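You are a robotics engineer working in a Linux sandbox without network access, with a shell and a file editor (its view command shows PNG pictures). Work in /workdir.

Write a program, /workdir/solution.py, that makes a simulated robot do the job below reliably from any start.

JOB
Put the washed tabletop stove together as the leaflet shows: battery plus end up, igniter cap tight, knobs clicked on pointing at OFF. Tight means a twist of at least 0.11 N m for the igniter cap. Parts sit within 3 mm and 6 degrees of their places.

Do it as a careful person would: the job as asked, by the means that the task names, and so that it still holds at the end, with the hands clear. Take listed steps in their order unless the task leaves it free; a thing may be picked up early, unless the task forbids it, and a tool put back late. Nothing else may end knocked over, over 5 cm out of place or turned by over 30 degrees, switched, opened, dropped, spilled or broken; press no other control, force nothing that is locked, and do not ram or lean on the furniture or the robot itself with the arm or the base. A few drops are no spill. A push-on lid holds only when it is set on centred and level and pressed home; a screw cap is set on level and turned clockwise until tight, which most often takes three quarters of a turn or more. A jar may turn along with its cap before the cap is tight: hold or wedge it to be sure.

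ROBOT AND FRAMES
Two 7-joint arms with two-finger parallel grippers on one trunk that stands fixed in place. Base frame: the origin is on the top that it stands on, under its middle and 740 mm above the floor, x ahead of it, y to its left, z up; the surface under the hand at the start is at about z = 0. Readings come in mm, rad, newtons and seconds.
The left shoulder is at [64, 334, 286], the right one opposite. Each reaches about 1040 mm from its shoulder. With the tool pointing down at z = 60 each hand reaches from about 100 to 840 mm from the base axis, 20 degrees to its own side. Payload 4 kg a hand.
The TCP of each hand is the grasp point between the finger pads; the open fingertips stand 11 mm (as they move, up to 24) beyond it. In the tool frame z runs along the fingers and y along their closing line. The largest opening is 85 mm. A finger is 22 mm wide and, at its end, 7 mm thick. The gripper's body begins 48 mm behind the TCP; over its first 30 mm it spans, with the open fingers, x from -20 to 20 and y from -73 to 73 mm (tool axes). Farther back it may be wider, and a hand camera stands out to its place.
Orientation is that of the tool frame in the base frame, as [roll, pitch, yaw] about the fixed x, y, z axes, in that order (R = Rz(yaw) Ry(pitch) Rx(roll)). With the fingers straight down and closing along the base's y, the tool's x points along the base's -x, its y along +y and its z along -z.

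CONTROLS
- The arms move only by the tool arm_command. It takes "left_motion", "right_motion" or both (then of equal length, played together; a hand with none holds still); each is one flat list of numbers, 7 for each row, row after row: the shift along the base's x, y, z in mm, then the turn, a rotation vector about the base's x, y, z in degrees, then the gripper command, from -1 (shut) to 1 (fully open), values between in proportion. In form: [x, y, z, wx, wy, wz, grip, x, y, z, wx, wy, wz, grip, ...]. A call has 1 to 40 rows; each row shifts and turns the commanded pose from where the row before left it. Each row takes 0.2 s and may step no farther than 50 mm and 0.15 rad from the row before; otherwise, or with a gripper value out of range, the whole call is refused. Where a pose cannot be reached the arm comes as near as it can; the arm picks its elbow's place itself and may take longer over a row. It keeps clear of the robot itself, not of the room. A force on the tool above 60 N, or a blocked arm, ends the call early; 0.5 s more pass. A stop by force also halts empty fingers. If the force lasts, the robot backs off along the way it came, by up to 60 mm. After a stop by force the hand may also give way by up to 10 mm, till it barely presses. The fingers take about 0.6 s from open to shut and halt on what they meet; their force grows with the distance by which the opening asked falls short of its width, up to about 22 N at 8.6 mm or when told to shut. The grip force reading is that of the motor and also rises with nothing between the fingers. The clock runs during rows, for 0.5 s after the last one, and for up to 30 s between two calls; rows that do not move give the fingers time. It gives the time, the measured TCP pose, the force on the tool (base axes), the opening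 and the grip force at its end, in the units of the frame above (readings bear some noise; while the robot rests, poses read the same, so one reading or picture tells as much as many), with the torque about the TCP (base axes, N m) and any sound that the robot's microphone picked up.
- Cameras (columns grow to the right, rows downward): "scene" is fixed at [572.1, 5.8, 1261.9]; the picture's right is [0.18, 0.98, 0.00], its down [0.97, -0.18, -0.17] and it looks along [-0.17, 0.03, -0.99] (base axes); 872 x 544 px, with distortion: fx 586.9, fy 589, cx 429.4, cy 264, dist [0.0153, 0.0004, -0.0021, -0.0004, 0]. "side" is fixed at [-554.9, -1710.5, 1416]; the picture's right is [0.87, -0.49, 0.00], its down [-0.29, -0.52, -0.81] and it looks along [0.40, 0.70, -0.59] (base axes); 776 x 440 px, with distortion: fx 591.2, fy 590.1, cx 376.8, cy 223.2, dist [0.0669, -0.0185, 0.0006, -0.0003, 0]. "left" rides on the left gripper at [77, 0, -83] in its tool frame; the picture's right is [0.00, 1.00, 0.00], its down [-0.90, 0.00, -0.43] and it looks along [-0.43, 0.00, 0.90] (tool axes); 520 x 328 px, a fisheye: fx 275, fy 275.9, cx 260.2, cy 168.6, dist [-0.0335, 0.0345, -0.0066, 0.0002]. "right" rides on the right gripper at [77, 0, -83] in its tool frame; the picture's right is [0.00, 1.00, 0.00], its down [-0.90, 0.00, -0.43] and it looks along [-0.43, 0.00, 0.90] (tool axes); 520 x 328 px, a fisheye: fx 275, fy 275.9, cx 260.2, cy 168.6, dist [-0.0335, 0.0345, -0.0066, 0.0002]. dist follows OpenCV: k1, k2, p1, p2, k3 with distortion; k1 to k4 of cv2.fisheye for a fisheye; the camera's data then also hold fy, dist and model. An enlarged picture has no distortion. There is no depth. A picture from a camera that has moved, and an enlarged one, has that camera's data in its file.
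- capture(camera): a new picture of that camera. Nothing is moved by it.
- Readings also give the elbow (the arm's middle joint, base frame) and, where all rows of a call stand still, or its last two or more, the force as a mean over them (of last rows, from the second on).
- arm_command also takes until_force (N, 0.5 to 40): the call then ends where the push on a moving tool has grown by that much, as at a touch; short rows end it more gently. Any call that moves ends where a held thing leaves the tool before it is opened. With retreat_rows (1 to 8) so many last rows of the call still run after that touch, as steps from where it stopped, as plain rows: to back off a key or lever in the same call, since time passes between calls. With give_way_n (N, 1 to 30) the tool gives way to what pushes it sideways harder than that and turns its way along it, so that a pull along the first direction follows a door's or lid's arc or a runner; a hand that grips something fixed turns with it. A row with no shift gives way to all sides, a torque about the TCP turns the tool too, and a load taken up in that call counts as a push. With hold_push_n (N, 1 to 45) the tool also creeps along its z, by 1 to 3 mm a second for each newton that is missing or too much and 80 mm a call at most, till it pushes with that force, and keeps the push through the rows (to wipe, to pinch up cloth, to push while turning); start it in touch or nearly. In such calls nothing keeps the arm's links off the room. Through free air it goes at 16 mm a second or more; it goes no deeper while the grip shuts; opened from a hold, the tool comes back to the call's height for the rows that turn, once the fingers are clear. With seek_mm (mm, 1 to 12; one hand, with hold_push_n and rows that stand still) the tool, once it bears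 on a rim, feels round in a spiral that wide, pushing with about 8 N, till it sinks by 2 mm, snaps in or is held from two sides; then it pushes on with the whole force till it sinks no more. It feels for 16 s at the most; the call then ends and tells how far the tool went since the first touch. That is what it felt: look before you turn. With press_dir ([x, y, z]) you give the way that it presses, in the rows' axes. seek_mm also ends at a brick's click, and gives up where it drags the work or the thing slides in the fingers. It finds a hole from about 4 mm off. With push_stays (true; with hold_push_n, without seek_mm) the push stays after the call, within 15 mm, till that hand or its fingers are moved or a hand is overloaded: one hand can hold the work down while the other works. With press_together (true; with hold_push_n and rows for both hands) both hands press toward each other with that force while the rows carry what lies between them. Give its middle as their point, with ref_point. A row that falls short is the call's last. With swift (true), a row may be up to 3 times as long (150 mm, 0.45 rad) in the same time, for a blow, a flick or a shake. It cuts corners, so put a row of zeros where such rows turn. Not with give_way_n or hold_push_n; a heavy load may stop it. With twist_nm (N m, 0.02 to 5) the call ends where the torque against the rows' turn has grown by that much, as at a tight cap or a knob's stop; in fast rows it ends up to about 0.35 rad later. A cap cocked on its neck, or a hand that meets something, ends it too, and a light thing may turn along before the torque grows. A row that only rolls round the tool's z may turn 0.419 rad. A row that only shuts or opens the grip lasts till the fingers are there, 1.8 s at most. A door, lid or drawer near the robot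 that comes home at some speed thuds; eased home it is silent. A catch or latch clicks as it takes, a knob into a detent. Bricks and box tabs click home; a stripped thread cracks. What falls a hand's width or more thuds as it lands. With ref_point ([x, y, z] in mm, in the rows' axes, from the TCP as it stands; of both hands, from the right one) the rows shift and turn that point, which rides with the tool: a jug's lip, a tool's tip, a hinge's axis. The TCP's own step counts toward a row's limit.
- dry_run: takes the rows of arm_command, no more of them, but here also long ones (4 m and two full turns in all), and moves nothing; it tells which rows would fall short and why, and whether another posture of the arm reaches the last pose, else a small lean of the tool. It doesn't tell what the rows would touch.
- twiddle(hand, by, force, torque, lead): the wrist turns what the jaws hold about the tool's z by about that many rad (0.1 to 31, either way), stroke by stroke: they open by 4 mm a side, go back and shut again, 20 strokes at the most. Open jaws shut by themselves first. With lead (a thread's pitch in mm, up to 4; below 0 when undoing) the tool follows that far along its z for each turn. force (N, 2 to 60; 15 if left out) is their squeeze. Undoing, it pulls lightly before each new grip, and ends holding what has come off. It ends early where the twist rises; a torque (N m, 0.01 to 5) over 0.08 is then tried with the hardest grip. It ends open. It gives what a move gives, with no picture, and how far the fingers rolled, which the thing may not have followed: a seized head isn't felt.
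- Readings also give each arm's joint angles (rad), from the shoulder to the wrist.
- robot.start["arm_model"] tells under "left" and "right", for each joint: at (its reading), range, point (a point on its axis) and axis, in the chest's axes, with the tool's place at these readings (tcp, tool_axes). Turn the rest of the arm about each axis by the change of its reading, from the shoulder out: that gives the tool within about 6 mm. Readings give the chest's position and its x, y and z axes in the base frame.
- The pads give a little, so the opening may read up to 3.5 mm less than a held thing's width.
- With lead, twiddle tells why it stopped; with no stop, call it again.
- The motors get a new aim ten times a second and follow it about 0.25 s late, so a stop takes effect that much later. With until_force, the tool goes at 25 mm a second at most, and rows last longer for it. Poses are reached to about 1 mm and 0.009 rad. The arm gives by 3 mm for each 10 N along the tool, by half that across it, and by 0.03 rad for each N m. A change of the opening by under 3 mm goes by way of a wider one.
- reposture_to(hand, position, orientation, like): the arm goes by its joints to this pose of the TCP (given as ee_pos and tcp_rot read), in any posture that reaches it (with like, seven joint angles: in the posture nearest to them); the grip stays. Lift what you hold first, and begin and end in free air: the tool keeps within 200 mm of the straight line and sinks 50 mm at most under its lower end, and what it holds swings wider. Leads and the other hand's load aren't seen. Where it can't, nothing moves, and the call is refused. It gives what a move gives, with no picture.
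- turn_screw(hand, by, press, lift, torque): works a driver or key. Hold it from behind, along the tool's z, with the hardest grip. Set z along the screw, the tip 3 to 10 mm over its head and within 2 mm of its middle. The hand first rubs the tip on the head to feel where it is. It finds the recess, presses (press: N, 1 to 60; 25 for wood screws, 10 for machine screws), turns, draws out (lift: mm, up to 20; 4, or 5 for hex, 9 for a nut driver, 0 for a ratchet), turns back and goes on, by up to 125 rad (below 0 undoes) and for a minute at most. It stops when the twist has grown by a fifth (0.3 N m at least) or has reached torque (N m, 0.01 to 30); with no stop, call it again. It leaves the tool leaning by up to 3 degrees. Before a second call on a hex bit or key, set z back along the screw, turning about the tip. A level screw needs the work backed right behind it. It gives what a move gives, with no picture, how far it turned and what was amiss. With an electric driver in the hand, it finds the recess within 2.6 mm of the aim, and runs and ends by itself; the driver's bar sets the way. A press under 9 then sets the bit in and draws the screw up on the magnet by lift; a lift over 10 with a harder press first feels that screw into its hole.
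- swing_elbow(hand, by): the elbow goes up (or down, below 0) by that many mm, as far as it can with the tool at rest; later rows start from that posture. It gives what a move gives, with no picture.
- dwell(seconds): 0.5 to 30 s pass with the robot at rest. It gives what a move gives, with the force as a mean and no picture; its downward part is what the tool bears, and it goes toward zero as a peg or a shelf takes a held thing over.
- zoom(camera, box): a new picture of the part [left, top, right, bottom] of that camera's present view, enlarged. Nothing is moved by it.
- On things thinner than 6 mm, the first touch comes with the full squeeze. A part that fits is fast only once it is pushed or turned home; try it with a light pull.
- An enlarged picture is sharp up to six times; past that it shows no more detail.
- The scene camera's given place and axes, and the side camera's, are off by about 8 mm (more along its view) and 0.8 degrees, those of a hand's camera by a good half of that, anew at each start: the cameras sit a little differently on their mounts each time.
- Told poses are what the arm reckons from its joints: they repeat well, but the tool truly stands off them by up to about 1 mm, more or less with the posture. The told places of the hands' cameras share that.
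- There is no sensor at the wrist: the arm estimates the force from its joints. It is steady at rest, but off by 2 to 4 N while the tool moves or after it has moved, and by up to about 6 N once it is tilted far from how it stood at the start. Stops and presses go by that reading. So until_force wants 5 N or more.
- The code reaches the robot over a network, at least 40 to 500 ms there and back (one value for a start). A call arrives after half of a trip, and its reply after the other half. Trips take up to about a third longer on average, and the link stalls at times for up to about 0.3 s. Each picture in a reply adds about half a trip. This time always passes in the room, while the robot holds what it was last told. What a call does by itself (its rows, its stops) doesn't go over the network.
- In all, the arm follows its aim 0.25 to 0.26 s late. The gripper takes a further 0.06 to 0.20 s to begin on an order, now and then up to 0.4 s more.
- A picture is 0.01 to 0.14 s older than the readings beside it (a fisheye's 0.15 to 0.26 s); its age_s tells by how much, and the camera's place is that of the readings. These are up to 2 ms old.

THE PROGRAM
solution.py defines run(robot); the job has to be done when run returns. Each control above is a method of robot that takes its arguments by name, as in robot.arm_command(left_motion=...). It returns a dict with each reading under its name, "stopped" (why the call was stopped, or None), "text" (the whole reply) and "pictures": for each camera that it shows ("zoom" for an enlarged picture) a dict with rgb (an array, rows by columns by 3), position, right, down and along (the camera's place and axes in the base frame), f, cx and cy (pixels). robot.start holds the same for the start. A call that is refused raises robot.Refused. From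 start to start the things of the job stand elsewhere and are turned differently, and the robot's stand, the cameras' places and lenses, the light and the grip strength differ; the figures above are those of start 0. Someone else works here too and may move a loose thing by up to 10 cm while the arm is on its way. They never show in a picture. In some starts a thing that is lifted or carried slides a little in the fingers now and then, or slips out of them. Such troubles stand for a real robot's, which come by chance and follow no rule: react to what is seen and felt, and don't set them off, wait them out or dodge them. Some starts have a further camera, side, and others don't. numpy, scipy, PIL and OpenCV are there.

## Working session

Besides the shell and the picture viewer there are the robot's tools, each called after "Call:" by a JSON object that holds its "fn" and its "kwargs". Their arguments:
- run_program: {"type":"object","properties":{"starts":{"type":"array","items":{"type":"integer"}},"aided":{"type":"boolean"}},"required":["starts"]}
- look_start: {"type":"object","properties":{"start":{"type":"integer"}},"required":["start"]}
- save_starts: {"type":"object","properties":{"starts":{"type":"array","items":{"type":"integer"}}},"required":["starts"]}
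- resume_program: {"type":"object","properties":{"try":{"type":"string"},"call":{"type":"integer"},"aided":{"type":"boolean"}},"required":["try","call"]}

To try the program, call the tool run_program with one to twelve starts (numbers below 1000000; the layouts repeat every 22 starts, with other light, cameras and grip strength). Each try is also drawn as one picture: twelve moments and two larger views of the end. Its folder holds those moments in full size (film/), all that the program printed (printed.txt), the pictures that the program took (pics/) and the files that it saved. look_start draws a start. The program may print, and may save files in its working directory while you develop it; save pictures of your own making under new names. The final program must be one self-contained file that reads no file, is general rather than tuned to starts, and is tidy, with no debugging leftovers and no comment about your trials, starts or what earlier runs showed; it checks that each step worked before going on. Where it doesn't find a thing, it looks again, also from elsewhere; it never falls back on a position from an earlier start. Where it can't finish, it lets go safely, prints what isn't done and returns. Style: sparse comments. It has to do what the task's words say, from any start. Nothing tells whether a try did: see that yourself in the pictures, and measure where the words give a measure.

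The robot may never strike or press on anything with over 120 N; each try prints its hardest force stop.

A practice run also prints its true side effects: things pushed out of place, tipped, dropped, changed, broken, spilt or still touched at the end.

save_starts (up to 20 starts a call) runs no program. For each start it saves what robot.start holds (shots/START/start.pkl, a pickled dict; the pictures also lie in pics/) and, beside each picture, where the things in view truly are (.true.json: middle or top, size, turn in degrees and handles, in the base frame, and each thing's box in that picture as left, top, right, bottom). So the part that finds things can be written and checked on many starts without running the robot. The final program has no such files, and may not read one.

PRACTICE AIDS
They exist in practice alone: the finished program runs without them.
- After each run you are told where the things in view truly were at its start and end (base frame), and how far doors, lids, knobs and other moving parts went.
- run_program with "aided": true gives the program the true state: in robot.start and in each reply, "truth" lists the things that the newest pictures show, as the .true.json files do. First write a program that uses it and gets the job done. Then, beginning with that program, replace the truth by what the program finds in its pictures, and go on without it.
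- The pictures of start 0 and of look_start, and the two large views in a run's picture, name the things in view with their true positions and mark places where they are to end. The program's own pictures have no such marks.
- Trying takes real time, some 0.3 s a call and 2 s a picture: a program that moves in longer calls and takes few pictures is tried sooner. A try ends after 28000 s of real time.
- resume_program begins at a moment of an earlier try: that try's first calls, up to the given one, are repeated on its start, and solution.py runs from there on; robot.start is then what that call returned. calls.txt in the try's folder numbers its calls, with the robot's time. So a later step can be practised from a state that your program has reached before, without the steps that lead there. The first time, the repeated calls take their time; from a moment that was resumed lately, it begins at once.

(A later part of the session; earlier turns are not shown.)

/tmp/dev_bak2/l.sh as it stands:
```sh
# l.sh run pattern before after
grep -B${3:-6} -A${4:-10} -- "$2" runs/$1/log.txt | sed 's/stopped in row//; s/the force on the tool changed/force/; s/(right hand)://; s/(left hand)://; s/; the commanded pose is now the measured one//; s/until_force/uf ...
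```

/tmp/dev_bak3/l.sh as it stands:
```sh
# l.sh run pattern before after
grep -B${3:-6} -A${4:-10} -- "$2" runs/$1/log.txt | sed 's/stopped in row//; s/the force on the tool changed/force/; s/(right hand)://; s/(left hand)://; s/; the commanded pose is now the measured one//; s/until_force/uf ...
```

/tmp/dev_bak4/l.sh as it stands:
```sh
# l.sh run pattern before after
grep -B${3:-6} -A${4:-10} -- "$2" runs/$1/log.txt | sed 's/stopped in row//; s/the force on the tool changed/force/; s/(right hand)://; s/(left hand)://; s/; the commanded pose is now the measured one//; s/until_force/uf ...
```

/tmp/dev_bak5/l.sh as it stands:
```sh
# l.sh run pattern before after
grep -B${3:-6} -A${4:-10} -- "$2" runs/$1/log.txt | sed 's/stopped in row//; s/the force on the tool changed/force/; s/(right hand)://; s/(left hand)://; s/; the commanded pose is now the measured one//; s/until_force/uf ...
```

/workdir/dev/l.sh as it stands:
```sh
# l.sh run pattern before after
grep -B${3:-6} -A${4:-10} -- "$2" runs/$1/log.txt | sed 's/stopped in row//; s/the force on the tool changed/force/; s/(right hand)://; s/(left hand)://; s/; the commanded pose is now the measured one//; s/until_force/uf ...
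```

```bash
cd /workdir; cat dev/p4_scene.py
```

```text
# ---------------------------------------------------------------- getting about and finding things

COUNTS = {'drip pan': 2, 'burner head': 2, 'flame ring': 2, 'burner cap': 2, 'pan support': 2, 'wok ring': 1,
          'igniter cap': 1, 'bezel': 2, 'knob': 2, 'holder': 1, 'battery': 1}
ROLLERS = ('battery', 'burner head', 'igniter cap', 'knob')
CELLS = np.array([(x, y, 10.0) for x in range(-30, 700, 35) for y in range(-800, 840, 35)])


def lying(kind):
    return shift(-SHAPES[kind].height / 2, 0, SHAPES[kind].radius) @ turn('y', 90)


def resting_poses(kind, spot, toppled=False):
    """Groups of poses in which the part may rest on a level surface."""
    if kind == 'battery' or (toppled and kind in ROLLERS):
        return [[spot], [spot @ shift(z=SHAPES[kind].height) @ DOWN],
                [spot @ turn('z', a) @ lying(kind) for a in range(0, 360, 24)]]
    return [[spot]]


def leaning_poses(kind, spot):
    """Tilted poses over the spot, with the lowest point on its level."""
    step, poses = 12 if SHAPES[kind].radius > 50 else 18, []
    for tilt in range(0, 130 if kind in ROLLERS else 73, step):
        thing = Thing(kind, turn('y', tilt))
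        lean = shift(-thing.middle()[0], 0, -thing.hull()[:, 2].min()) @ thing.pose
        count = max(1, 4 * round(90 * np.sin(np.radians(tilt)) / step))
        poses += [spot @ turn('z', 360 * i / count) @ lean for i in range(count)]
    return poses


def by_likelihood(found):
    """Marks down sightings in unusual poses, and puts the best first."""
    for thing in found:
        tilt = round(tilt_of(thing.pose))
        thing.score *= 0.8 if tilt > 150 else 1 if tilt < 3 or (thing.kind == 'battery' and not thing.astray) else 0.9
    return sorted(found, key=lambda t: -t.score)


def surroundings(thing, margin):
    """Points that enclose the thing."""
    shape = thing.shape
    return carried(thing.pose, np.vstack([around(shape.radius + margin, z, 16) for z in (0, shape.height)]
                                         + [[(0, 0, -margin), (0, 0, shape.height + margin)]]))


def clash(a, b):
    """Whether two sightings cannot both be true."""
    if {a.kind, b.kind} == {'battery', 'holder'}:
        return False
    if a.astray or b.astray:
        return 'stove' not in (a.kind, b.kind) and norm((a.middle() - b.middle())[:2]) < (25 if a.kind == b.kind else 6)
    if 'stove' in (a.kind, b.kind):
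        return min(a.distance(b.middle()), b.distance(a.middle())) < 0
    return norm(a.middle() - b.middle()) < 0.85 * (a.shape.tubes[0, 3] + b.shape.tubes[0, 3]) + 4


def evidence(thing):
    """A shape with more edges is less likely to match by chance."""
    return (thing.score - 0.35) * np.sqrt(len(thing.shape.edges()))


class Workplace:
    def __init__(self, robot):
        self.robot, self.readings, self.room = robot, dict(robot.start), Room()
        self.arms = [Arm(robot, self.readings, name) for name in ('left', 'right')]
        self.scene = Camera(robot, 'scene', self.arms)
        self.cameras = {arm: Camera(robot, arm.name, self.arms, arm) for arm in self.arms}
        self.unseen = np.ones(len(CELLS), bool)
        self.stove, self.area, self.dropped, self.calibrated, self.disproved = None, None, {}, [], []

    def other(self, arm):
        return self.arms[arm is self.arms[0]]

    def riders(self, arm, load):
        """Balls that cover the hand and its load, in the tool frame."""
        balls = hand_balls(round(max(arm.width, arm.opening)))
        return np.vstack([balls, load_balls(load.shape, inv(arm.tool) @ load.pose)]) if load else balls

    def route(self, arm, goal, load=None):
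        return plan_route(self.room, arm, arm.joints, arm.tool, goal, self.riders(arm, load), [load])

    def parking(self, arm, space, leeway=45):
        """Legs that take the arm away from the space that the other one needs; None if it can't get clear."""
        def room_left(q, margin):
            balls = arm.balls(q)
            balls[:, 3] += np.minimum(margin, 10 + 10 * np.arange(len(balls)))
            return gap_between(balls[balls[:, 3] > min(margin + 6, 60)], space)

        now, neighbour = room_left(arm.joints, leeway), self.other(arm).balls()
        spots = [arm.polar_pose(arm.side * azimuth, radius, z) for azimuth in range(-30, 91, 10)
                 for radius, z in ((300, 190), (400, 200), (520, 200)) if now < 0]
        gaps = [(room_left(arm.posture(spot), leeway), spot) for spot in spots
                if self.room.gap(carried(spot, hand_balls(85))) > 0]
        for gap, spot in sorted(gaps, key=lambda pair: 0.04 * apart(pair[1], arm.tool) - min(pair[0], 65)):
            route = gap > now + 5 and room_left(arm.posture(spot), 10) > 0 and self.route(arm, spot)
            if route and gap_between(route.swept, neighbour) > min(20, gap_between(arm.balls(), neighbour) - 3):
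                return route.legs + [[]] * int(room_left(route.joints, leeway) < min(0, gap - 3))
        return [] if room_left(arm.joints, 10) > 0 else None

    def follow(self, arm, legs):
        """Tells whether the arm got to the end."""
        for i, leg in enumerate(legs):
            stopped = (i and arm.reposture(arm.tool)) or (leg and arm.glide(*leg, rest=2))
            if stopped:
                raise Trouble(stopped)
            if leg and not arm.is_at(leg[-1]):
                return False
        return True

    def travel(self, arm, goal, load=None):
        for leeway in (35, 70, 100):
            route = self.route(arm, goal, load)
            aside = route and self.parking(self.other(arm), route.swept, leeway)
            if aside is None:
                break
            self.follow(self.other(arm), aside)
            if self.follow(arm, route.legs):
                return
        raise Trouble(f'the {arm.name} arm finds no free way')

    def untangle(self):
        """Brings an arm whose shoulder starts bent backwards into the usual posture."""
        for arm in self.arms:
            if arm.joints[1] < 0:
                azimuth = bearing(arm.to_wrist(arm.tool))
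                arm.reposture(arm.polar_pose(azimuth, 400, 300, 0.5 * wrap(heading_of(arm.tool) - azimuth)))

    def loose(self):
        return [t for t in self.room.things if t.kind in COUNTS and t.kind != 'holder' and not t.fitted]

    def missing(self, trust=0.5):
        return [kind for kind, count in COUNTS.items()
                if sum(t.score >= trust for t in self.room.of_kind(kind)) < count]

    def note(self, thing):
        """Adds a sighting, unless better ones speak against it."""
        things = self.room.things
        rivals = [t for t in things if t.kind != 'leaflet' and not t.fitted and clash(t, thing)]
        kin = sorted((t for t in self.room.of_kind(thing.kind) if t not in rivals), key=lambda t: t.score)
        if len(kin) >= COUNTS[thing.kind]:
            rivals.append(kin[0])
        if all(evidence(t) < evidence(thing) for t in rivals):
            things[:] = [t for t in things if t not in rivals] + [thing]

    def note_all(self, found, trust):
        for thing in sorted(found, key=lambda t: -t.score):
            if thing.score >= trust and not any(t.kind == thing.kind and apart(t.pose, thing.pose) < 12
                                                and t.pose[:3, 2] @ thing.pose[:3, 2] > 0.9 for t in self.disproved):
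                self.note(thing)

    def doubt(self, things):
        """These are to be looked for again, and any clear new sighting overrules them."""
        for thing in things:
            thing.score = min(thing.score, 0.52)

    def disprove(self, thing):
        self.room.things.remove(thing)
        self.disproved.append(thing)

    def take_in(self, view, trust):
        middle = view.point_at(view.size / 2, 0)
        reach = min(430, 0.55 * view.size.max() / view.scale(middle))
        if not self.stove:
            self.find_stove(view, shift(*middle), reach)
        for kind in self.missing(0.7):
            found = self.find_loose(view, kind, middle, reach, COUNTS[kind])
            hints = self.green_spots(view) if kind == 'battery' else []
            hints += [t.middle() for t in found if 0.3 < t.score < 0.75 and not hints]
            found += [t for hint in hints for t in self.find_loose(view, kind, hint, 20)]
            self.note_all(found, trust)
            if kind in self.dropped and kind in self.missing():
                spot = self.dropped[kind]
                areas = ([(hint, 30) for hint in hints] if kind == 'battery'
                         else [(middle, reach)] * (view.camera is self.scene) if spot is None else [(spot, 150)])
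                self.note_all([thing for area in areas for thing in self.find_fallen(view, kind, *area)], trust)
        if self.area is None:
            self.room.place_walls(25 if self.calibrated else 0)

    def find_fallen(self, view, kind, near, reach):
        if not view.in_sight(around(reach / 2, 0) + near).any():
            return []
        table, deck = (view.onto_level(near, z + 15) - [0, 0, 15] for z in (0, DECK))
        found = self.find_loose(view, kind, table, reach, toppled=True) + self.find_astray(view, kind, table, reach)
        found += self.find_astray(view, kind, deck, reach) if self.stove.distance(deck) < reach else []
        drawings = self.room.of_kind('leaflet')
        return [t for t in found if tilt_of(t.pose) < 30 or all(d.distance(t.hull()).min() > 15 for d in drawings)]

    def find_astray(self, view, kind, near, reach, skip=None):
        """Looks for a part that has come to rest on or against something else, with its foot at the level of near."""
        others = [t for t in self.room.things if t is not skip and t.score > 0]

        def rests(guess, slack=12):
            middle, points = guess.middle(), np.vstack([guess.hull(), guess.middle()])
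            gaps = np.min([t.distance(points) for t in (*others, self.room.mast, self.room.pillars) if t is self.stove
                           or norm(t.middle() - middle) < t.shape.reach + guess.shape.reach], 0)
            propped = points[:, 2] > near[2] + (slack + 3 if 30 < tilt_of(guess.pose) < 80 else -slack)
            twins = [t for t in others if t.kind == kind or {t.kind, kind} == {'battery', 'holder'}]
            return (gaps.min() > 3.5 - slack and (gaps[propped] < slack).any()
                    and all(norm(t.middle() - middle) > min(45, 1.1 * t.shape.radius) for t in twins))

        spot = shift(*near) @ turn('z', yaw_of(self.stove.pose))
        found = find(view, kind, leaning_poses(kind, spot), reach, 5, others, ANY_WAY, rests)
        for poses in resting_poses(kind, spot, True):
            found += find(view, kind, poses, reach, 3, others, plausible=rests)
        for thing in found:
            thing.astray = True
            thing.score *= ramp(view.in_sight(view.own_edges(thing)[:, :3], others).mean(), 0.15, 0.6)
        return by_likelihood([thing for thing in found if rests(thing, 7)])

    def green_spots(self, view):
        green = cv2.GaussianBlur(colour_match('green', view.tone), (0, 0), 3)
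        peaks = np.argwhere((green == cv2.dilate(green, np.ones((41, 41), np.uint8))) & (green > 0.2))
        spots = []
        for spot in (view.point_at(peak[::-1], 15) for peak in sorted(peaks, key=lambda peak: -green[tuple(peak)])):
            if all(norm(spot - other) > 20 for other in spots):
                spots.append(spot)
        return [spot for spot in spots[:30] if self.on_table(view, Thing('battery', shift(*spot[:2])))
                or ('battery' in self.dropped and self.stove.distance(view.onto_level(spot, DECK)) < 20)][:4]

    def find_loose(self, view, kind, near, reach, count=1, others=(), toppled=False):
        others = others or self.room.of_kind('stove')
        found = [thing for poses in resting_poses(kind, shift(*near[:2]), toppled)
                 for thing in find(view, kind, poses, reach, count, others,
                                   plausible=lambda guess: reach < 30 or self.on_table(view, guess))]
        for holder in self.room.of_kind('holder') if kind == 'battery' else ():
            if abs(holder.middle() - near)[:2].max() < reach + 10:
                found = [t for t in found if norm((t.middle() - holder.middle())[:2]) > 20]
                found += [self.in_holder(view, holder, poses[0]) for poses in resting_poses(kind, shift(z=4))[:2]]
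        return by_likelihood(found)

    def on_table(self, view, thing):
        fixed = [self.room.mast, self.room.pillars, *self.room.of_kind('stove')]
        if any(t.distance(thing.middle()) < 5 for t in fixed):
            return False
        ring = around(thing.shape.reach + 6, 0, 36) + thing.middle() * [1, 1, 0]
        ring = ring[view.in_sight(ring, [thing, *fixed])]
        return len(ring) > 5 and view.shows('table', ring) > 0.35

    def in_holder(self, view, holder, pose):
        battery, holder = Thing('battery', holder.pose @ pose), Thing('holder', holder.pose)
        fit([view], [battery, holder], ON_LEVEL, 4)
        fit([view], [battery], (0.3, 0.3, 0.1, 1, 1, 1), 1, [holder])
        battery.score, battery.view = appraise(view, battery, [holder]), view
        return battery

    def find_stove(self, view, near, reach):
        for burner in find(view, 'burner', [near], reach, 2):
            if burner.score > 0.55 and not self.stove:
                wide = view.camera.look(around(300, DECK) + burner.pose[:3, 3])
                poses = [burner.pose @ turn('z', a) @ shift(-x, -y) for x, y in BURNERS for a in np.arange(0, 360, 0.5)]
                stove = Thing('stove', best_poses(wide, poses, SHAPES['stove'].marks[::2], blur=1)[0])
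                fit([wide], [stove], (10, 10, 8, 0.01, 0.01, 5), 5)
                if appraise(wide, stove) > 0.62:
                    stove.score, stove.view, self.stove = 9, wide, stove
                    self.room.things[:] = [t for t in self.room.things if not clash(t, stove)] + [stove]

    def find_leaflet(self):
        """The leaflet leans back behind the stove; if it isn't seen, it may be anywhere there."""
        back = carried(self.stove.pose, self.stove.shape.marks[:, :3])[:, 0].max()
        poses = [shift(back + x, self.stove.pose[1, 3] + y) @ turn('z', yaw) @ turn('y', -60)
                 for x, y, yaw in product(range(0, 140, 5), range(-70, 71, 5), np.arange(-7.5, 8, 1.5))]
        edges = SHAPES['leaflet'].marks
        view = self.scene.look(np.vstack([carried(pose, edges[:, :3]) for pose in poses[::97]]))
        options = [Thing('leaflet', pose) for pose in best_poses(view, poses, edges[::2], blur=2.5)[:40:5]]
        for option in options:
            fit([view], [option], (10, 10, 2, 0.1, 0.5, 3), 6)
            option.score, option.view = appraise(view, option, [self.stove]), view
        best = max(options, key=lambda option: option.score)
        self.room.things += [best] if best.score > 0.55 else [
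            Thing('leaflet', shift(back + x, self.stove.pose[1, 3] + y) @ turn('y', -60))
            for x, y in product((15, 100), (-20, 20))]
        self.room.place_walls(0)

    def open_cells(self, balls):
        """The cells of the table that the scene camera sees past the robot."""
        fixed = [(*t[:2], z, t[3]) for t in (*self.room.mast.shape.tubes, *self.room.pillars.shape.tubes)
                 for z in np.arange(t[4] + t[3] / 2, min(t[5], self.scene.mount[2, 3] - 120), t[3])]
        pixels = self.scene.pixels(CELLS)
        return (((pixels > 8) & (pixels < self.scene.size - 8)).all(1)
                & ~shaded(CELLS, self.scene.mount[:3, 3], np.vstack([fixed, np.vstack(balls) + [0, 0, 0, 12]]), 8))

    def scan(self, done, trust, width=800):
        """Takes enlarged scene pictures of what hasn't been seen yet."""
        pixels, visible = self.scene.pixels(CELLS), self.open_cells([arm.balls() for arm in self.arms])
        per_mm = self.scene.f / self.scene.mount[2, 3]
        half = width / 2 * per_mm * self.scene.size / self.scene.size[0]
        covers = (abs(pixels[:, None] - pixels) < half - 45 * per_mm).all(2)
        while not done():
            gains = covers @ (self.unseen * visible * self.promise())
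            best = gains.argmax()
            if gains[best] < 1.5:
                return
            self.take_in(self.scene.zoom(pixels[best] - half, pixels[best] + half), trust)
            self.unseen &= ~(covers[best] & visible)

    def promise(self):
        """How likely each cell is to hold a part: they lie near one another, or near where they fell."""
        spots = [t.middle() for t in self.room.things if t.kind != 'leaflet'] or [CELLS.mean(0)]
        nearest = norm(CELLS[:, None] - np.array(spots), axis=2).min(1)
        falls = [self.dropped[kind] for kind in self.missing() if kind in self.dropped]
        taken = [self.room.mast, self.room.pillars] + ([] if falls else self.room.things)
        by_fall = sum(ramp(norm(CELLS - spot, axis=1), 200, 100) for spot in falls if spot is not None)
        return np.all([t.distance(CELLS) > 15 for t in taken], 0) * (0.1 + ramp(nearest, 380, 180) + 8 * by_fall)

    def look_from_elsewhere(self, trust):
        """Moves the arm that uncovers most for the scene camera, or sees most with its own."""
        wanted, options = self.unseen * self.promise(), []
        for arm, azimuth, radius, twist in product(self.arms, range(-90, 91, 15), (350, 480), (0, -140, 140)):
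            tool = arm.polar_pose(arm.side * azimuth, radius, 230, twist)
            balls = [arm.balls(arm.posture(tool)), self.other(arm).balls()]
            pixels = self.cameras[arm].pixels(CELLS, tool) / self.cameras[arm].size
            own = ((pixels > [0.16, 0.42]) & (pixels < [0.84, 0.92])).all(1) & (arm in self.calibrated)
            gain = wanted @ (own | self.open_cells(balls))
            options.append((gain * (1 - abs(twist) / 700), wanted @ own, own, arm, tool))
        for gain, own_gain, own, arm, tool in sorted(options, key=lambda option: -option[0]):
            if gain > 0.3 and self.room.gap(carried(tool, hand_balls(85))) > 10 and self.route(arm, tool):
                arm.width = 85
                self.travel(arm, tool)
                if own_gain > 0.3:
                    self.take_in(self.cameras[arm].zoom((0, 70), self.cameras[arm].size), trust)
                    self.unseen &= ~own | self.open_cells([arm.balls() for arm in self.arms])
                return True
        return False

    def survey(self, done):
        for trust, width in ((0.6, 800), (0.5, 560)):
            for _ in range(8):
                self.scan(done, trust, width)
                if done() or not self.look_from_elsewhere(trust):
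                    break
            if done():
                return True
            self.unseen[:], self.disproved = True, []
            self.dropped.update(dict.fromkeys(self.missing() if self.stove else ()))
            self.doubt(self.loose())
        return False

    def calibrate(self, arm):
        """Finds how the hand's camera sits, and the stove's exact pose, from views over both burners."""
        camera, options, views = self.cameras[arm], [], []
        for burner in BURNERS:
            x, y, _ = carried(self.stove.pose, [*burner, 0])
            azimuth = bearing(np.array([x, y]) - arm.shoulder[:2])
            first = 1 if wrap(heading_of(arm.tool) - azimuth) > 0 else -1
            tools = [shift(x, y, z) @ turn('z', azimuth + first * twist) @ DOWN
                     for z, twist in ((170, 95), (150, 0), (150, -85))]
            gap = min(self.room.gap(carried(tool, hand_balls(85))) for tool in tools)
            options.append((max(map(arm.strain, tools)) + ramp(gap, 20, 0) + apart(tools[0], arm.tool) / 4000, tools))
        (_, tools), (_, farther) = sorted(options, key=lambda option: option[0])
        arm.width = 85
        for tool in (*tools, nudged(farther[1], step_between(farther[1], tools[1]) / 4)):
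            if self.route(arm, tool):
                self.travel(arm, tool)
                views.append(camera.zoom(camera.size * [0.17, 0.12], camera.size * [0.83, 1]))
        if len(views) < 2:
            return
        stove = Thing('stove', self.stove.pose.copy())
        stove.pose[2, 3] = 0
        spot = min((stove.pose @ shift(*burner) for burner in BURNERS), key=lambda pose: apart(pose, tools[0]))
        sightings = [(view, b.pose[:2, 3]) for view in views[:3] for b in find(view, 'burner', [spot], 55,
                     spread=(10, 10, 8, 0.01, 0.01, 0.01))[:1] if b.score > 0.4]
        if len(sightings) < 2:
            return
        terms = np.vstack([np.c_[np.eye(2), -view.holder[:2, :2]] for view, _ in sightings])
        solved = np.linalg.lstsq(terms, np.concatenate([xy for _, xy in sightings]), rcond=None)[0]
        stove.pose = shift(*(solved[:2] - spot[:2, 3])) @ stove.pose
        told, camera.mount = camera.mount, shift(*solved[2:]) @ camera.mount
        for slack in (7, 4, 2):
            fit(views, [stove], (10, 10, 0.01, 0.01, 0.01, 2), slack, camera_spread=(5, 5, 7, 0.5, 0.5, 0.5))
        if min(appraise(view, stove) for view in views) < 0.4:
            camera.mount = told
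            return
        if not self.calibrated:
            self.align_scene(stove.pose)
        self.calibrated.append(arm)

    def align_scene(self, stove_pose):
        """Corrects the scene camera by the stove's true pose, and with it all that it has found."""
        before = self.scene.mount
        pivot, seen = stove_pose[:3, 3] - before[:3, 3], self.stove.pose[:3, 3] - before[:3, 3]
        tip = np.degrees(np.cross(seen, pivot) / norm(seen) / norm(pivot))
        self.scene.mount = nudged(before, np.r_[pivot * (1 - norm(seen) / norm(pivot)), tip])
        self.stove.pose = stove_pose
        for slack in (6, 3):
            fit([self.stove.view], [self.stove], (1e-3,) * 6, slack, camera_spread=(8, 8, 12, 0.8, 0.8, 0.8))
        for thing in self.room.things:
            if thing is not self.stove and thing.view:
                height, upright = thing.middle()[2], turn('z', -yaw_of(thing.pose)) @ thing.pose
                thing.pose = self.scene.mount @ inv(before) @ thing.pose
                middle = thing.view.onto_level(thing.middle(), height)
                thing.pose = turn('z', yaw_of(thing.pose)) @ upright
                thing.pose = shift(*(middle - thing.middle())) @ thing.pose

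    def find_everything(self):
        self.untangle()
        if not self.survey(lambda: self.stove):
            raise Trouble('the stove is not to be seen')
        self.find_leaflet()
        for arm in self.arms * 2:
            if arm not in self.calibrated:
                self.scan(lambda: not self.missing(0.7), 0.6)
                self.calibrate(arm)
        if not self.calibrated:
            raise Trouble('the hand cameras do not show the stove')
        self.room.place_walls(25)
        self.survey(lambda: not self.missing())
        self.area = cv2.convexHull(np.float32([t.middle()[:2] for t in self.room.things if t.kind != 'leaflet']))
```

```bash
cd /workdir; bash dev/l.sh 034_start168 "TROUBLE" 14 8 210 | head -40; ls runs/034_start168/film | head -20
```

```text
153 285 sight_stove [0.32, -0.33, -0.04, -0.0, 0.0, 0.0] #42
153 285 is_seated True burner cap sc 0.93 off [ 0.5 0.4 0.2 -0.8 -0. 0. ] TRUE d[-0.1 0.4 0.2] y-88.0 t0 z[100.0, 112.0] #42
153 285 STATE pan support
153 285 next_move == left pan support [411.4 534.4 -0. ] y9.6 t0.0 s0.71 cost 0.02 lean 0 open 20 final True goal [360.4 90.9 68. ] 
154 289 11r R [ 436.5 -193.9 200.6] F [ 0.4 1.2 -2. ] Tz -0.05 op 58.9 
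155 291 1r L [356.2 301.6 188.8] F [ 1. 1.3 -0.6] Tz 0.21 op 19.5 
156 293 10r L [435.9 569. 136.8] F [ 0.7 1.1 -0.3] Tz 0.22 op 19.5 
157 293 spot_again True pan support [411.7 534.2 -0.1] y9.8 t0.0 s0.75 sc 0.75 TRUE d[-0.3 -0.8 -0.3] y-80.0 t0 z[0.0, 60.0] #43
158 295 2r L [437.1 568.9 133.8] F [ 0.2 1.6 -0.4] Tz 0.16 op 19.5 
159 298 10r L {'uf': 8} [436.7 569.5 90.7] F [1. 1. 0.9] Tz 0.09 op 19.5 
160 299 5r L {'uf': 8} [436. 569.6 72.1] F [0.3 0.5 0.9] Tz 0.15 op 19.5 
161 300 1r L [436.2 569.6 72.2] F [0.7 1.2 0.8] Tz 0.23 op 6.1 
162 301 2r L [435.7 569.7 96.4] F [ 0.5 0.5 -4.4] Tz 0.26 op 6.1 
163 305 20r L [384.4 196.8 203.4] F [ 0.3 1.8 -0.5] Tz 0.19 op 0.0 STOP 16 the held thing left the tool; 
163 305 TROUBLE 16 the held thing left the tool
164 306 1r L [385.4 198.2 224.1] F [ 0.7 0.3 -1. ] Tz 0.23 op 0.0 
165 308 4r L [385.5 198.2 223.8] F [ 0.6 0.3 -0.5] Tz 0.11 op 84.8 
166 308 take_in left missing ['pan support'] #44
167 308 take_in scene missing ['pan support'] #45
168 308 take_in scene missing ['pan support'] #46
169 308 take_in scene missing ['pan support'] #47
170 308 take_in scene missing ['pan support'] #48
171 308 take_in scene missing ['pan support'] #49
00_0s.png
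01_27s.png
02_68s.png
03_96s.png
04_141s.png
05_184s.png
06_264s.png
07_351s.png
08_551s.png
09_738s.png
10_1023s.png
11_1133s.png
```

```bash
cd /workdir; grep -n "TROUBLE" runs/034_start104/log.txt | head -3; bash dev/l.sh 034_start104 "TROUBLE" 8 22 210 | head -70
```

```text
100: 73   143 TROUBLE stopped in row 10 (left hand): the held thing left the tool; the commanded pose is now the measured one
160:120   279 TROUBLE the burner head is no longer where it was
194:146   420 TROUBLE no hand can get at the burner head
 66 131 17r L [ 202.6 -173.3 92. ] F [-0.5 0.8 0.6] Tz -0.01 op 64.4 
 67 131 spot_again True burner head [ 203.2 -173.8 0.1] y-106.9 t0.0 s0.88 sc 0.88 TRUE d[ 0.2 0.2 -0.4] y-107.0 t0 z[0.0, 25.0] #27
 68 133 2r L [ 204.2 -174.4 89.4] F [-0.1 0.7 -0.4] Tz -0.02 op 64.4 
 69 135 9r L {'uf': 8} [ 202.6 -173.5 53.5] F [-0.1 0.4 -0.2] Tz 0.22 op 64.4 
 70 137 7r L {'uf': 8} [ 203.4 -173.6 27.7] F [0.5 0.5 0.2] Tz 0.16 op 64.4 
 71 139 1r L [ 203.5 -173.9 27.7] F [-0.1 -0.1 -0.8] Tz 0.17 op 52.0 
 72 140 3r L [ 203.1 -174. 52. ] F [ 0.4 -1.3 -1.1] Tz -0.01 op 52.0 
 73 143 21r L [334.2 -26.7 137.3] F [-0.3 -0.6 0.3] Tz 0.19 op 0.0 STOP 10 the held thing left the tool; 
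 73 143 TROUBLE 10 the held thing left the tool
 74 145 3r L [333.2 -27. 199.5] F [ 0.1 -0.3 0.6] Tz 0.01 op 0.0 
 75 147 4r L [333.3 -27.2 199.3] F [ 0.6 -0.4 0.2] Tz -0.03 op 85.2 
 76 147 take_in left missing ['burner head'] #28
 76 147 STATE burner head
 76 147 next_move == left burner head [ 188.4 -181.1 0. ] y-131.7 t0.0 s0.61 cost 0.36 lean 0 open 64 final True goal [368.2 313.9 73. ] 
 77 150 1r L [333.3 -27.2 199.3] F [ 0.7 -0.5 0. ] Tz 0.00 op 64.4 
 78 153 10r L [ 188.5 -181.5 92.5] F [ 0.8 -0.2 -0.1] Tz 0.17 op 64.4 
 79 153 spot_again True burner head [ 191. -179.7 25.5] y-205.0 t180.0 s0.69 sc 0.85 TRUE d[-0. 0.3 -0. ] y47.0 t180 z[0.0, 25.0] #29
 79 153 STATE burner head
 79 153 next_move == right burner head [ 80.9 132.9 0. ] y-256.0 t0.0 s0.83 cost 1.52 lean 12 open 64 final True goal [368.2 313.9 73. ] 
 80 163 32r L [ 59.3 629.7 190.3] F [ 0.9 -0.4 0.6] Tz 0.07 op 64.4 
 81 164 1r R [ 359.7 -329.1 189.2] F [ 0.4 -0.6 0.5] Tz -0.04 op 64.0 
 82 168 20r R [ 82. 133.7 93.9] F [ 1.1 -0.3 0.3] Tz -0.08 op 64.4 
 83 168 spot_again True burner head [ 81.3 133.1 0.2] y-256.0 t0.0 s0.83 sc 0.78 TRUE d[ 0.3 0.1 -0.3] y104.0 t0 z[0.0, 25.0] #30
 84 170 2r R [ 81.6 132.5 90.9] F [ 0.9 -0.2 -0.1] Tz 0.03 op 64.0 
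 85 173 9r R {'uf': 8} [ 82.6 133.8 54.9] F [-0.4 0. 0.3] Tz 0.16 op 64.0 
 86 175 7r R {'uf': 8} [ 82.4 133.5 29.3] F [ 0.8 -0.5 0.2] Tz -0.04 op 64.0 
 87 177 1r R [ 82.5 133.4 29.2] F [ 0.8 -0.6 0.4] Tz -0.03 op 50.0 
 88 178 3r R [ 82.2 133.9 53.3] F [ 0.2 0.6 -1.8] Tz -0.02 op 50.0 
 89 184 25r R [397.4 314.6 147.2] F [ 0.6 0.4 -0.2] Tz 0.11 op 50.0 
 90 184 sight_load burner head sc 0.78 t0.4 slid [-0.5 -0. 0.3 -0. -0.4 -0.1] TRUE d[-0.2 0.6 0.8] y-87.0 t0 z[117.0, 142.0] #31
 90 184 sight_stove [-0.11, -0.22, -0.29, -0.0, 0.0, -0.0] #31
--
113 263 next_move == left burner head [431.2 -54.2 25.9] y60.0 t90.0 s0.74 cost 1.62 lean 45 open 64 final True goal [377. 104.1 73. ] 
114 265 1r L [433.8 -56. 101.4] F [ 0.8 0.4 -0.4] Tz 0.16 op 64.8 
115 268 12r L [416.5 -52.7 122.8] F [-1.2 -0.3 1.6] Tz 0.11 op 64.8 
116 272 reposture_to L [416.2 -52.7 122.9] F [-0.6 -1.3 1.1] Tz 0.05 op 64.8 
117 273 5r L [419.5 -74.8 91.6] F [ 0.5 -1.2 2.5] Tz 0.03 op 64.8 
118 273 spot_again False burner head [431.2 -54.2 25.9] y60.0 t90.0 s0.74 sc 0.00 #35
119 279 19r L [425.4 -64.7 118.2] F [ 1.5 -0.1 0.1] Tz 0.16 op 64.8 
120 279 spot_again False burner head [431.2 -54.2 25.9] y60.0 t90.0 s0.74 sc 0.00 #36
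120 279 TROUBLE the burner head is no longer where it was
121 281 4r L [425.1 -64. 200.7] F [ 0.9 0. -0.2] Tz 0.13 op 64.8 
122 282 4r L [425.2 -64.4 200.5] F [ 0.9 0.8 -0.6] Tz 0.06 op 85.2 
123 282 take_in left missing ['burner head'] #37
123 282 STATE burner head
123 282 next_move == left burner head [354.9 -11.9 25.9] y63.3 t90.0 s0.68 ASTRAY cost 4.33 lean 62 open 57 final True goal [377. 104.1 73. ] 
124 315 10r R [ 342.4 -432.8 189.9] F [ 0.2 -1. 0.2] Tz 0.09 op 58.8 
125 316 1r L [425.1 -64.5 200.4] F [ 0.2 0.7 -0.1] Tz 0.02 op 57.2 
126 323 26r L [342. -37.6 88.2] F [-1.1 -1.1 0.9] Tz -0.12 op 57.2 
127 323 spot_again True burner head [353.4 -11.5 25.5] y-116.8 t90.2 s0.73 ASTRAY sc 0.81 TRUE d[-0.3 0.4 0.4] y153.0 t90 z[-9.0, 59.0] #38
127 323 STATE burner head
127 323 next_move == right burner cap [294.1 -88.9 -0. ] y0.0 t0.0 s0.90 cost 0.39 lean 12 open 64 final False goal [145. 75. 0.] 
128 358 23r L [360. 329.8 190.6] F [1.2 1.6 1.1] Tz -0.04 op 57.2 
129 359 1r R [ 342.6 -432.7 189.9] F [ 0.1 -0.4 -0.5] Tz -0.10 op 64.0 
130 363 14r R [294. -88.7 90.9] F [-1. 0. 0.8] Tz -0.01 op 64.0 
131 363 spot_again True burner cap [296.7 -87.8 -0. ] y0.0 t0.0 s0.90 sc 0.85 TRUE d[ 0.7 0.2 -0. ] y-66.0 t0 z[0.0, 12.0] #39
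132 364 2r R [297.4 -87. 87.4] F [-0.7 -0.8 1.6] Tz -0.03 op 64.0 
133 367 11r R {'uf': 8} [297.3 -87.4 41.6] F [0.6 0.4 0.7] Tz 0.02 op 64.0 
134 369 5r R {'uf': 8} [297.5 -86.5 24.6] F [-0.4 -0.2 1. ] Tz 0.14 op 64.0 
135 371 1r R [297.3 -86.7 24.8] F [ 0. -0.6 0.5] Tz 0.11 op 52.0 
136 372 2r R [297.5 -86.7 49.1] F [-0.4 -0.4 -1.6] Tz 0.01 op 52.0 
137 375 13r R [145.6 77. 89.7] F [ 0.5 -0.1 -0.6] Tz 0.00 op 51.6 
138 375 sight_load burner cap sc 0.93 t0.6 slid [-0.5 -0.1 0.2 0.2 0.8 -0.2] TRUE d[ 0.1 0.4 -0.1] y-39.0 t1 z[64.0, 77.0] #40
--
141 382 lower 0.21463545222335867 
142 384 1r R [145.4 76.8 23. ] F [-0.7 -0.4 1.2] Tz 0.17 op 58.8 
143 385 5r R [145.2 77. 88.4] F [0.2 0.2 0.9] Tz 0.21 op 58.8 
143 385 STATE burner head
144 416 17r R [ 355.2 -278.5 190. ] F [0.5 1.4 0.2] Tz -0.10 op 58.8 
145 420 14r L [347.2 -22.7 118.3] F [-0.2 -0.1 0.9] Tz 0.08 op 57.2 
```

```bash
cd /workdir; cat dev/sl3.py | head -40; cat dev/vt.py; cat dev/drop.py
```

```text
exec(open('/workdir/dev/sl2.py').read())
errs=[]
for d in [d for a in sys.argv[1:] for d in sorted(glob.glob(f'/workdir/runs/{a}*'))]:
  nm=os.path.basename(d);log=open(d+'/log.txt').read()
  for name,pic,j,v,part,tr in load_cases([nm]):
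    g0=j.held.grip
    try: j.sight_load(v)
    except Trouble as e: print(name,pic,e);continue
    s=step_between(g0,j.held.grip);m=re.search(r'sight_load .*TRUE d\[(.*?)\].*#%d\n'%pic,log)
    if not tr or not m:
        if tilt_of(part.pose)>1.5 or abs(s[:3]).max()>1.5: print(name,pic,part.kind,s.round(1).tolist())
        continue
    e=part.middle()-tr['centre'];o=np.array(m[1].split(),float);errs.append((norm(o),norm(e)))
    if max(norm(e),norm(o))>2.3 or abs(tilt_of(part.pose)-tr['tilt'])>2: print(name,pic,part.kind,s.round(1).tolist(),'e %.1f was %.1f tilt %.1f/%d'%(norm(e),norm(o),tilt_of(part.pose),tr['tilt']))
print(len(errs),np.sqrt(np.mean(np.array(errs)**2,0)))
import pickle,glob,sys,time,json,os
exec(''.join(open(f'/workdir/dev/{n}.py').read() for n in ('p1_geom','p2_vision','p3_arm','p4_scene','p5_job')))
np.set_printoptions(precision=2,suppress=True,linewidth=170)
N={'tabletop stove':'stove','knob bezel':'bezel','stove knob':'knob'}
MOUNT=shift(77,0,-83)@turn('y',-25.45)@turn('z',90)
class Cam:
    def __init__(s,m=None): s.mount=shift() if m is None else m.copy(); s.table_tone=np.log(np.float32([150,108,76]));s.arm=None;s.table_share=.33;s.name='x'
def told(d): return pose_of(d['position'],Rotation.from_matrix(np.array([d['right'],d['down'],d['along']]).T).as_matrix())
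def jv(run,n):
    f=f'/workdir/runs/{run}/pics/{n:03d}_zoom';d=json.load(open(f+'.json'));d['rgb']=cv2.imread(f+'.png')[...,::-1]
    return View(Cam(told(d)),d,shift())
def hv(f,cam=None):
    f=glob.glob(f+'*.png')[0][:-4];d=pickle.load(open(f+'.pkl','rb'));d['rgb']=cv2.imread(f+'.png')[...,::-1]
    tool=d['tool'] if 'tool' in d else pose_of(d['tcp'],d['Rt'])
    v=View(cam or Cam(MOUNT),d,tool,[Thing('fingers',tool,finger_shape(min(85,d['opening'])))]);v.d=d;v.name=f
    return v
def draw(v,things,others=(),k=1,gam=.7,label=True):
    im=cv2.resize(((np.clip(v.rgb,0,255)/255.)**gam*255).astype('u1'),None,fx=k,fy=k,interpolation=cv2.INTER_CUBIC)
    for t in things:
        e=v.own_edges(t);e=e[v.in_sight(e[:,:3],[o for o in others if o is not t])]
        if not len(e): continue
        al=max(1,.45*v.scale(t.middle()));o,c,_=v.edge_offsets(e,al+.5)
        for u,g in zip(v.project(e[:,:3]),(abs(o)<al)&(c>.2)):
            cv2.circle(im,tuple(np.round(((u+.5)*k-.5)*16).astype(int).tolist()),10,(0,255,0) if g else (255,0,255),-1,cv2.LINE_AA,4)
        if label: cv2.putText(im,'%s %.2f'%(t.kind.split()[-1],t.score),tuple((v.project(t.middle())*k+[15,-15]).astype(int).tolist()),0,.45,(0,255,255),1)
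    return im
def close(v,things,p,half,size=280,others=(),text=''):
    k=size/(2*half*v.scale(np.array(p)));im=draw(v,things,others,k,label=False);u=((v.project(np.array(p,float))+.5)*k).astype(int)
    im=np.pad(im,((size,size),(size,size),(0,0)))[u[1]+size//2:u[1]+size//2+size,u[0]+size//2:u[0]+size//2+size].copy()
    if im.shape[:2]!=(size,size): im=np.zeros((size,size,3),'u1')
    cv2.putText(im,text,(3,14),0,.45,(255,255,0),1);return im
def grid(ims,cols,out='/workdir/pics/m.png'):
    H=max(i.shape[0] for i in ims);W=max(i.shape[1] for i in ims);ims=[np.pad(i,((0,H-i.shape[0]),(0,W-i.shape[1]),(0,0))) for i in ims]
    while len(ims)%cols: ims.append(0*ims[0])
    cv2.imwrite(out,np.vstack([np.hstack(ims[i:i+cols]) for i in range(0,len(ims),cols)])[...,::-1])
def desc(t): return '%-12s %s yaw %.1f tilt %.1f score %.2f'%(t.kind,t.pose[:3,3].round(1),yaw_of(t.pose),tilt_of(t.pose),t.score)
class Run:
    def __init__(s,name):
        s.dir=sorted(glob.glob(f'/workdir/runs/{name}') or glob.glob(f'/workdir/runs/{name}*'))[-1];s.d=pickle.load(open(s.dir+'/tape.pkl','rb'))
        s.files=sorted(glob.glob(s.dir+'/pics/*zoom.png'),key=lambda f:int(f.split('/')[-1].split('_')[0]));s.pics=[];rd=dict(s.d['start'])
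        for i,(n,k,r) in enumerate(s.d['tape']):
            if isinstance(r,str): continue
            if n=='zoom': s.pics.append((i,k['camera'],r['pictures']['zoom'],dict(rd),r.get('truth')))
            else: rd.update(r)
        s.files=s.files[-len(s.pics):]
    def state(s,call):
        c=[(x['n'],x['state']) for x in s.d['cases']]+list(s.d['states'].items())
        return max([x for x in c if x[0]<=call+1] or c[:1],key=lambda x:x[0])[1]
    def things(s,st):
        out=[]
        for k,p,sc,f in st['things']:
            t=Thing(k,p.copy());t.score,t.fitted=sc,f;out.append(t)
        for t,a in zip(out,st.get('astray',[])): t.astray=a
        return out
    def view(s,i,st=None):
        call,cam,d,rd,truth=s.pics[i];st=st or s.state(call);c=Cam(st['mounts'][cam][0]);c.table_tone=st['mounts'][cam][1];c.name=cam
        d=dict(d,rgb=cv2.imread(s.files[i])[...,::-1]);arms=[Arm(None,rd,n) for n in ('left','right')]
        balls=np.vstack([a.balls() for a in arms if a.name!=cam])
        if cam=='scene': v=View(c,d,shift(),[],balls)
        else:
            a=arms[cam=='right'];c.arm=a;v=View(c,d,a.tool,[Thing('fingers',a.tool,finger_shape(a.opening))],balls)
        v.truth,v.things,v.rd=truth,s.things(st),rd
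        return v
def offline_job(r,call):
    """A Job with the state and readings of that call; it cannot move."""
    rd=dict(r.d['start'])
    for n,k,x in r.d['tape'][:call]:
        if not isinstance(x,str) and n!='zoom': rd.update(x)
    rd['pictures']={c:dict(f=1,cx=1,cy=1,rgb=np.zeros((2,2,3)),right=[1,0,0],down=[0,1,0],along=[0,0,1],position=[0,0,0]) for c in ('scene','left','right')}
    class R: start=rd
    job=Job(R);st=r.state(call-1);job.room.things[:]=r.things(st)
    for c in (job.scene,*job.cameras.values()): c.mount,c.table_tone,c.f,c.centre,c.size=st['mounts'][c.name]
    job.calibrated=[a for a in job.arms if a.name in st['calibrated']];job.room.corner=st['corner'];job.room.right_edge=st['edge'];job.area=st['area']
    job.stove=(job.room.of_kind('stove') or [None])[0]
    for a,w in zip(job.arms,st['widths']): a.width=w
    return job

def experiment(job):
    rng = np.random.default_rng(int(abs(job.arms[0].tool[0, 3]) * 10))
    todo = [False]
    plain = job.follow
    def follow(arm, legs):
        if job.held and job.held.arm is arm and todo[0] and job.plan.goal[2, 3] > 20:
            leg, depth = legs[0], rng.uniform(-25, 60)
            def inside(p):
                x, y, _ = carried(inv(job.stove.pose), (p @ job.held.grip)[:3, 3])
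                return min(210 - abs(x), 125 - abs(y))
            ks = [k for k, p in enumerate(leg) if inside(p) > depth]
            if ks:
                todo[0] = False; k = ks[0]
                arm.glide(*leg[:k + 1]); arm.width = min(85, arm.opening + 14)
                rest = [pose_of([*p[:2, 3], max(p[2, 3], arm.tool[2, 3])], p[:3, :3]) for p in leg[k:k + 4]]
                arm.glide(*rest, rest=2); arm.grip(0)
                log('FORCED DROP', job.held.part.kind, carried(inv(job.stove.pose), (leg[k] @ job.held.grip)[:3, 3]), show=True)
                tr = job.robot.r.dwell(seconds=1) and job.robot.r.capture(camera='scene').get('truth', []); TAP.n += 2; TAP.tape += [('x', {}, 'x')] * 2
                log('   lies', [(x['centre'], x.get('tilt')) for x in tr if NAMES.get(x['name'], x['name']) == job.held.part.kind], show=True)
                raise Trouble('forced slip')
        return plain(arm, legs)
    job.follow = follow
    job.find_everything()
    skip = set()
    for i, (kind, seat) in enumerate(STEPS):
        if kind in skip or sum(t.fitted for t in job.room.of_kind(kind)) > sum(k == kind for k, _ in STEPS[:i]): continue
        todo[0] = rng.random() < (0.6 if kind == 'burner head' else 0.25)
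        try: job.fit_part(kind, seat)
        except Trouble as e:
            log('GAVE UP', e, show=True)
            break
    job.withdraw()
```

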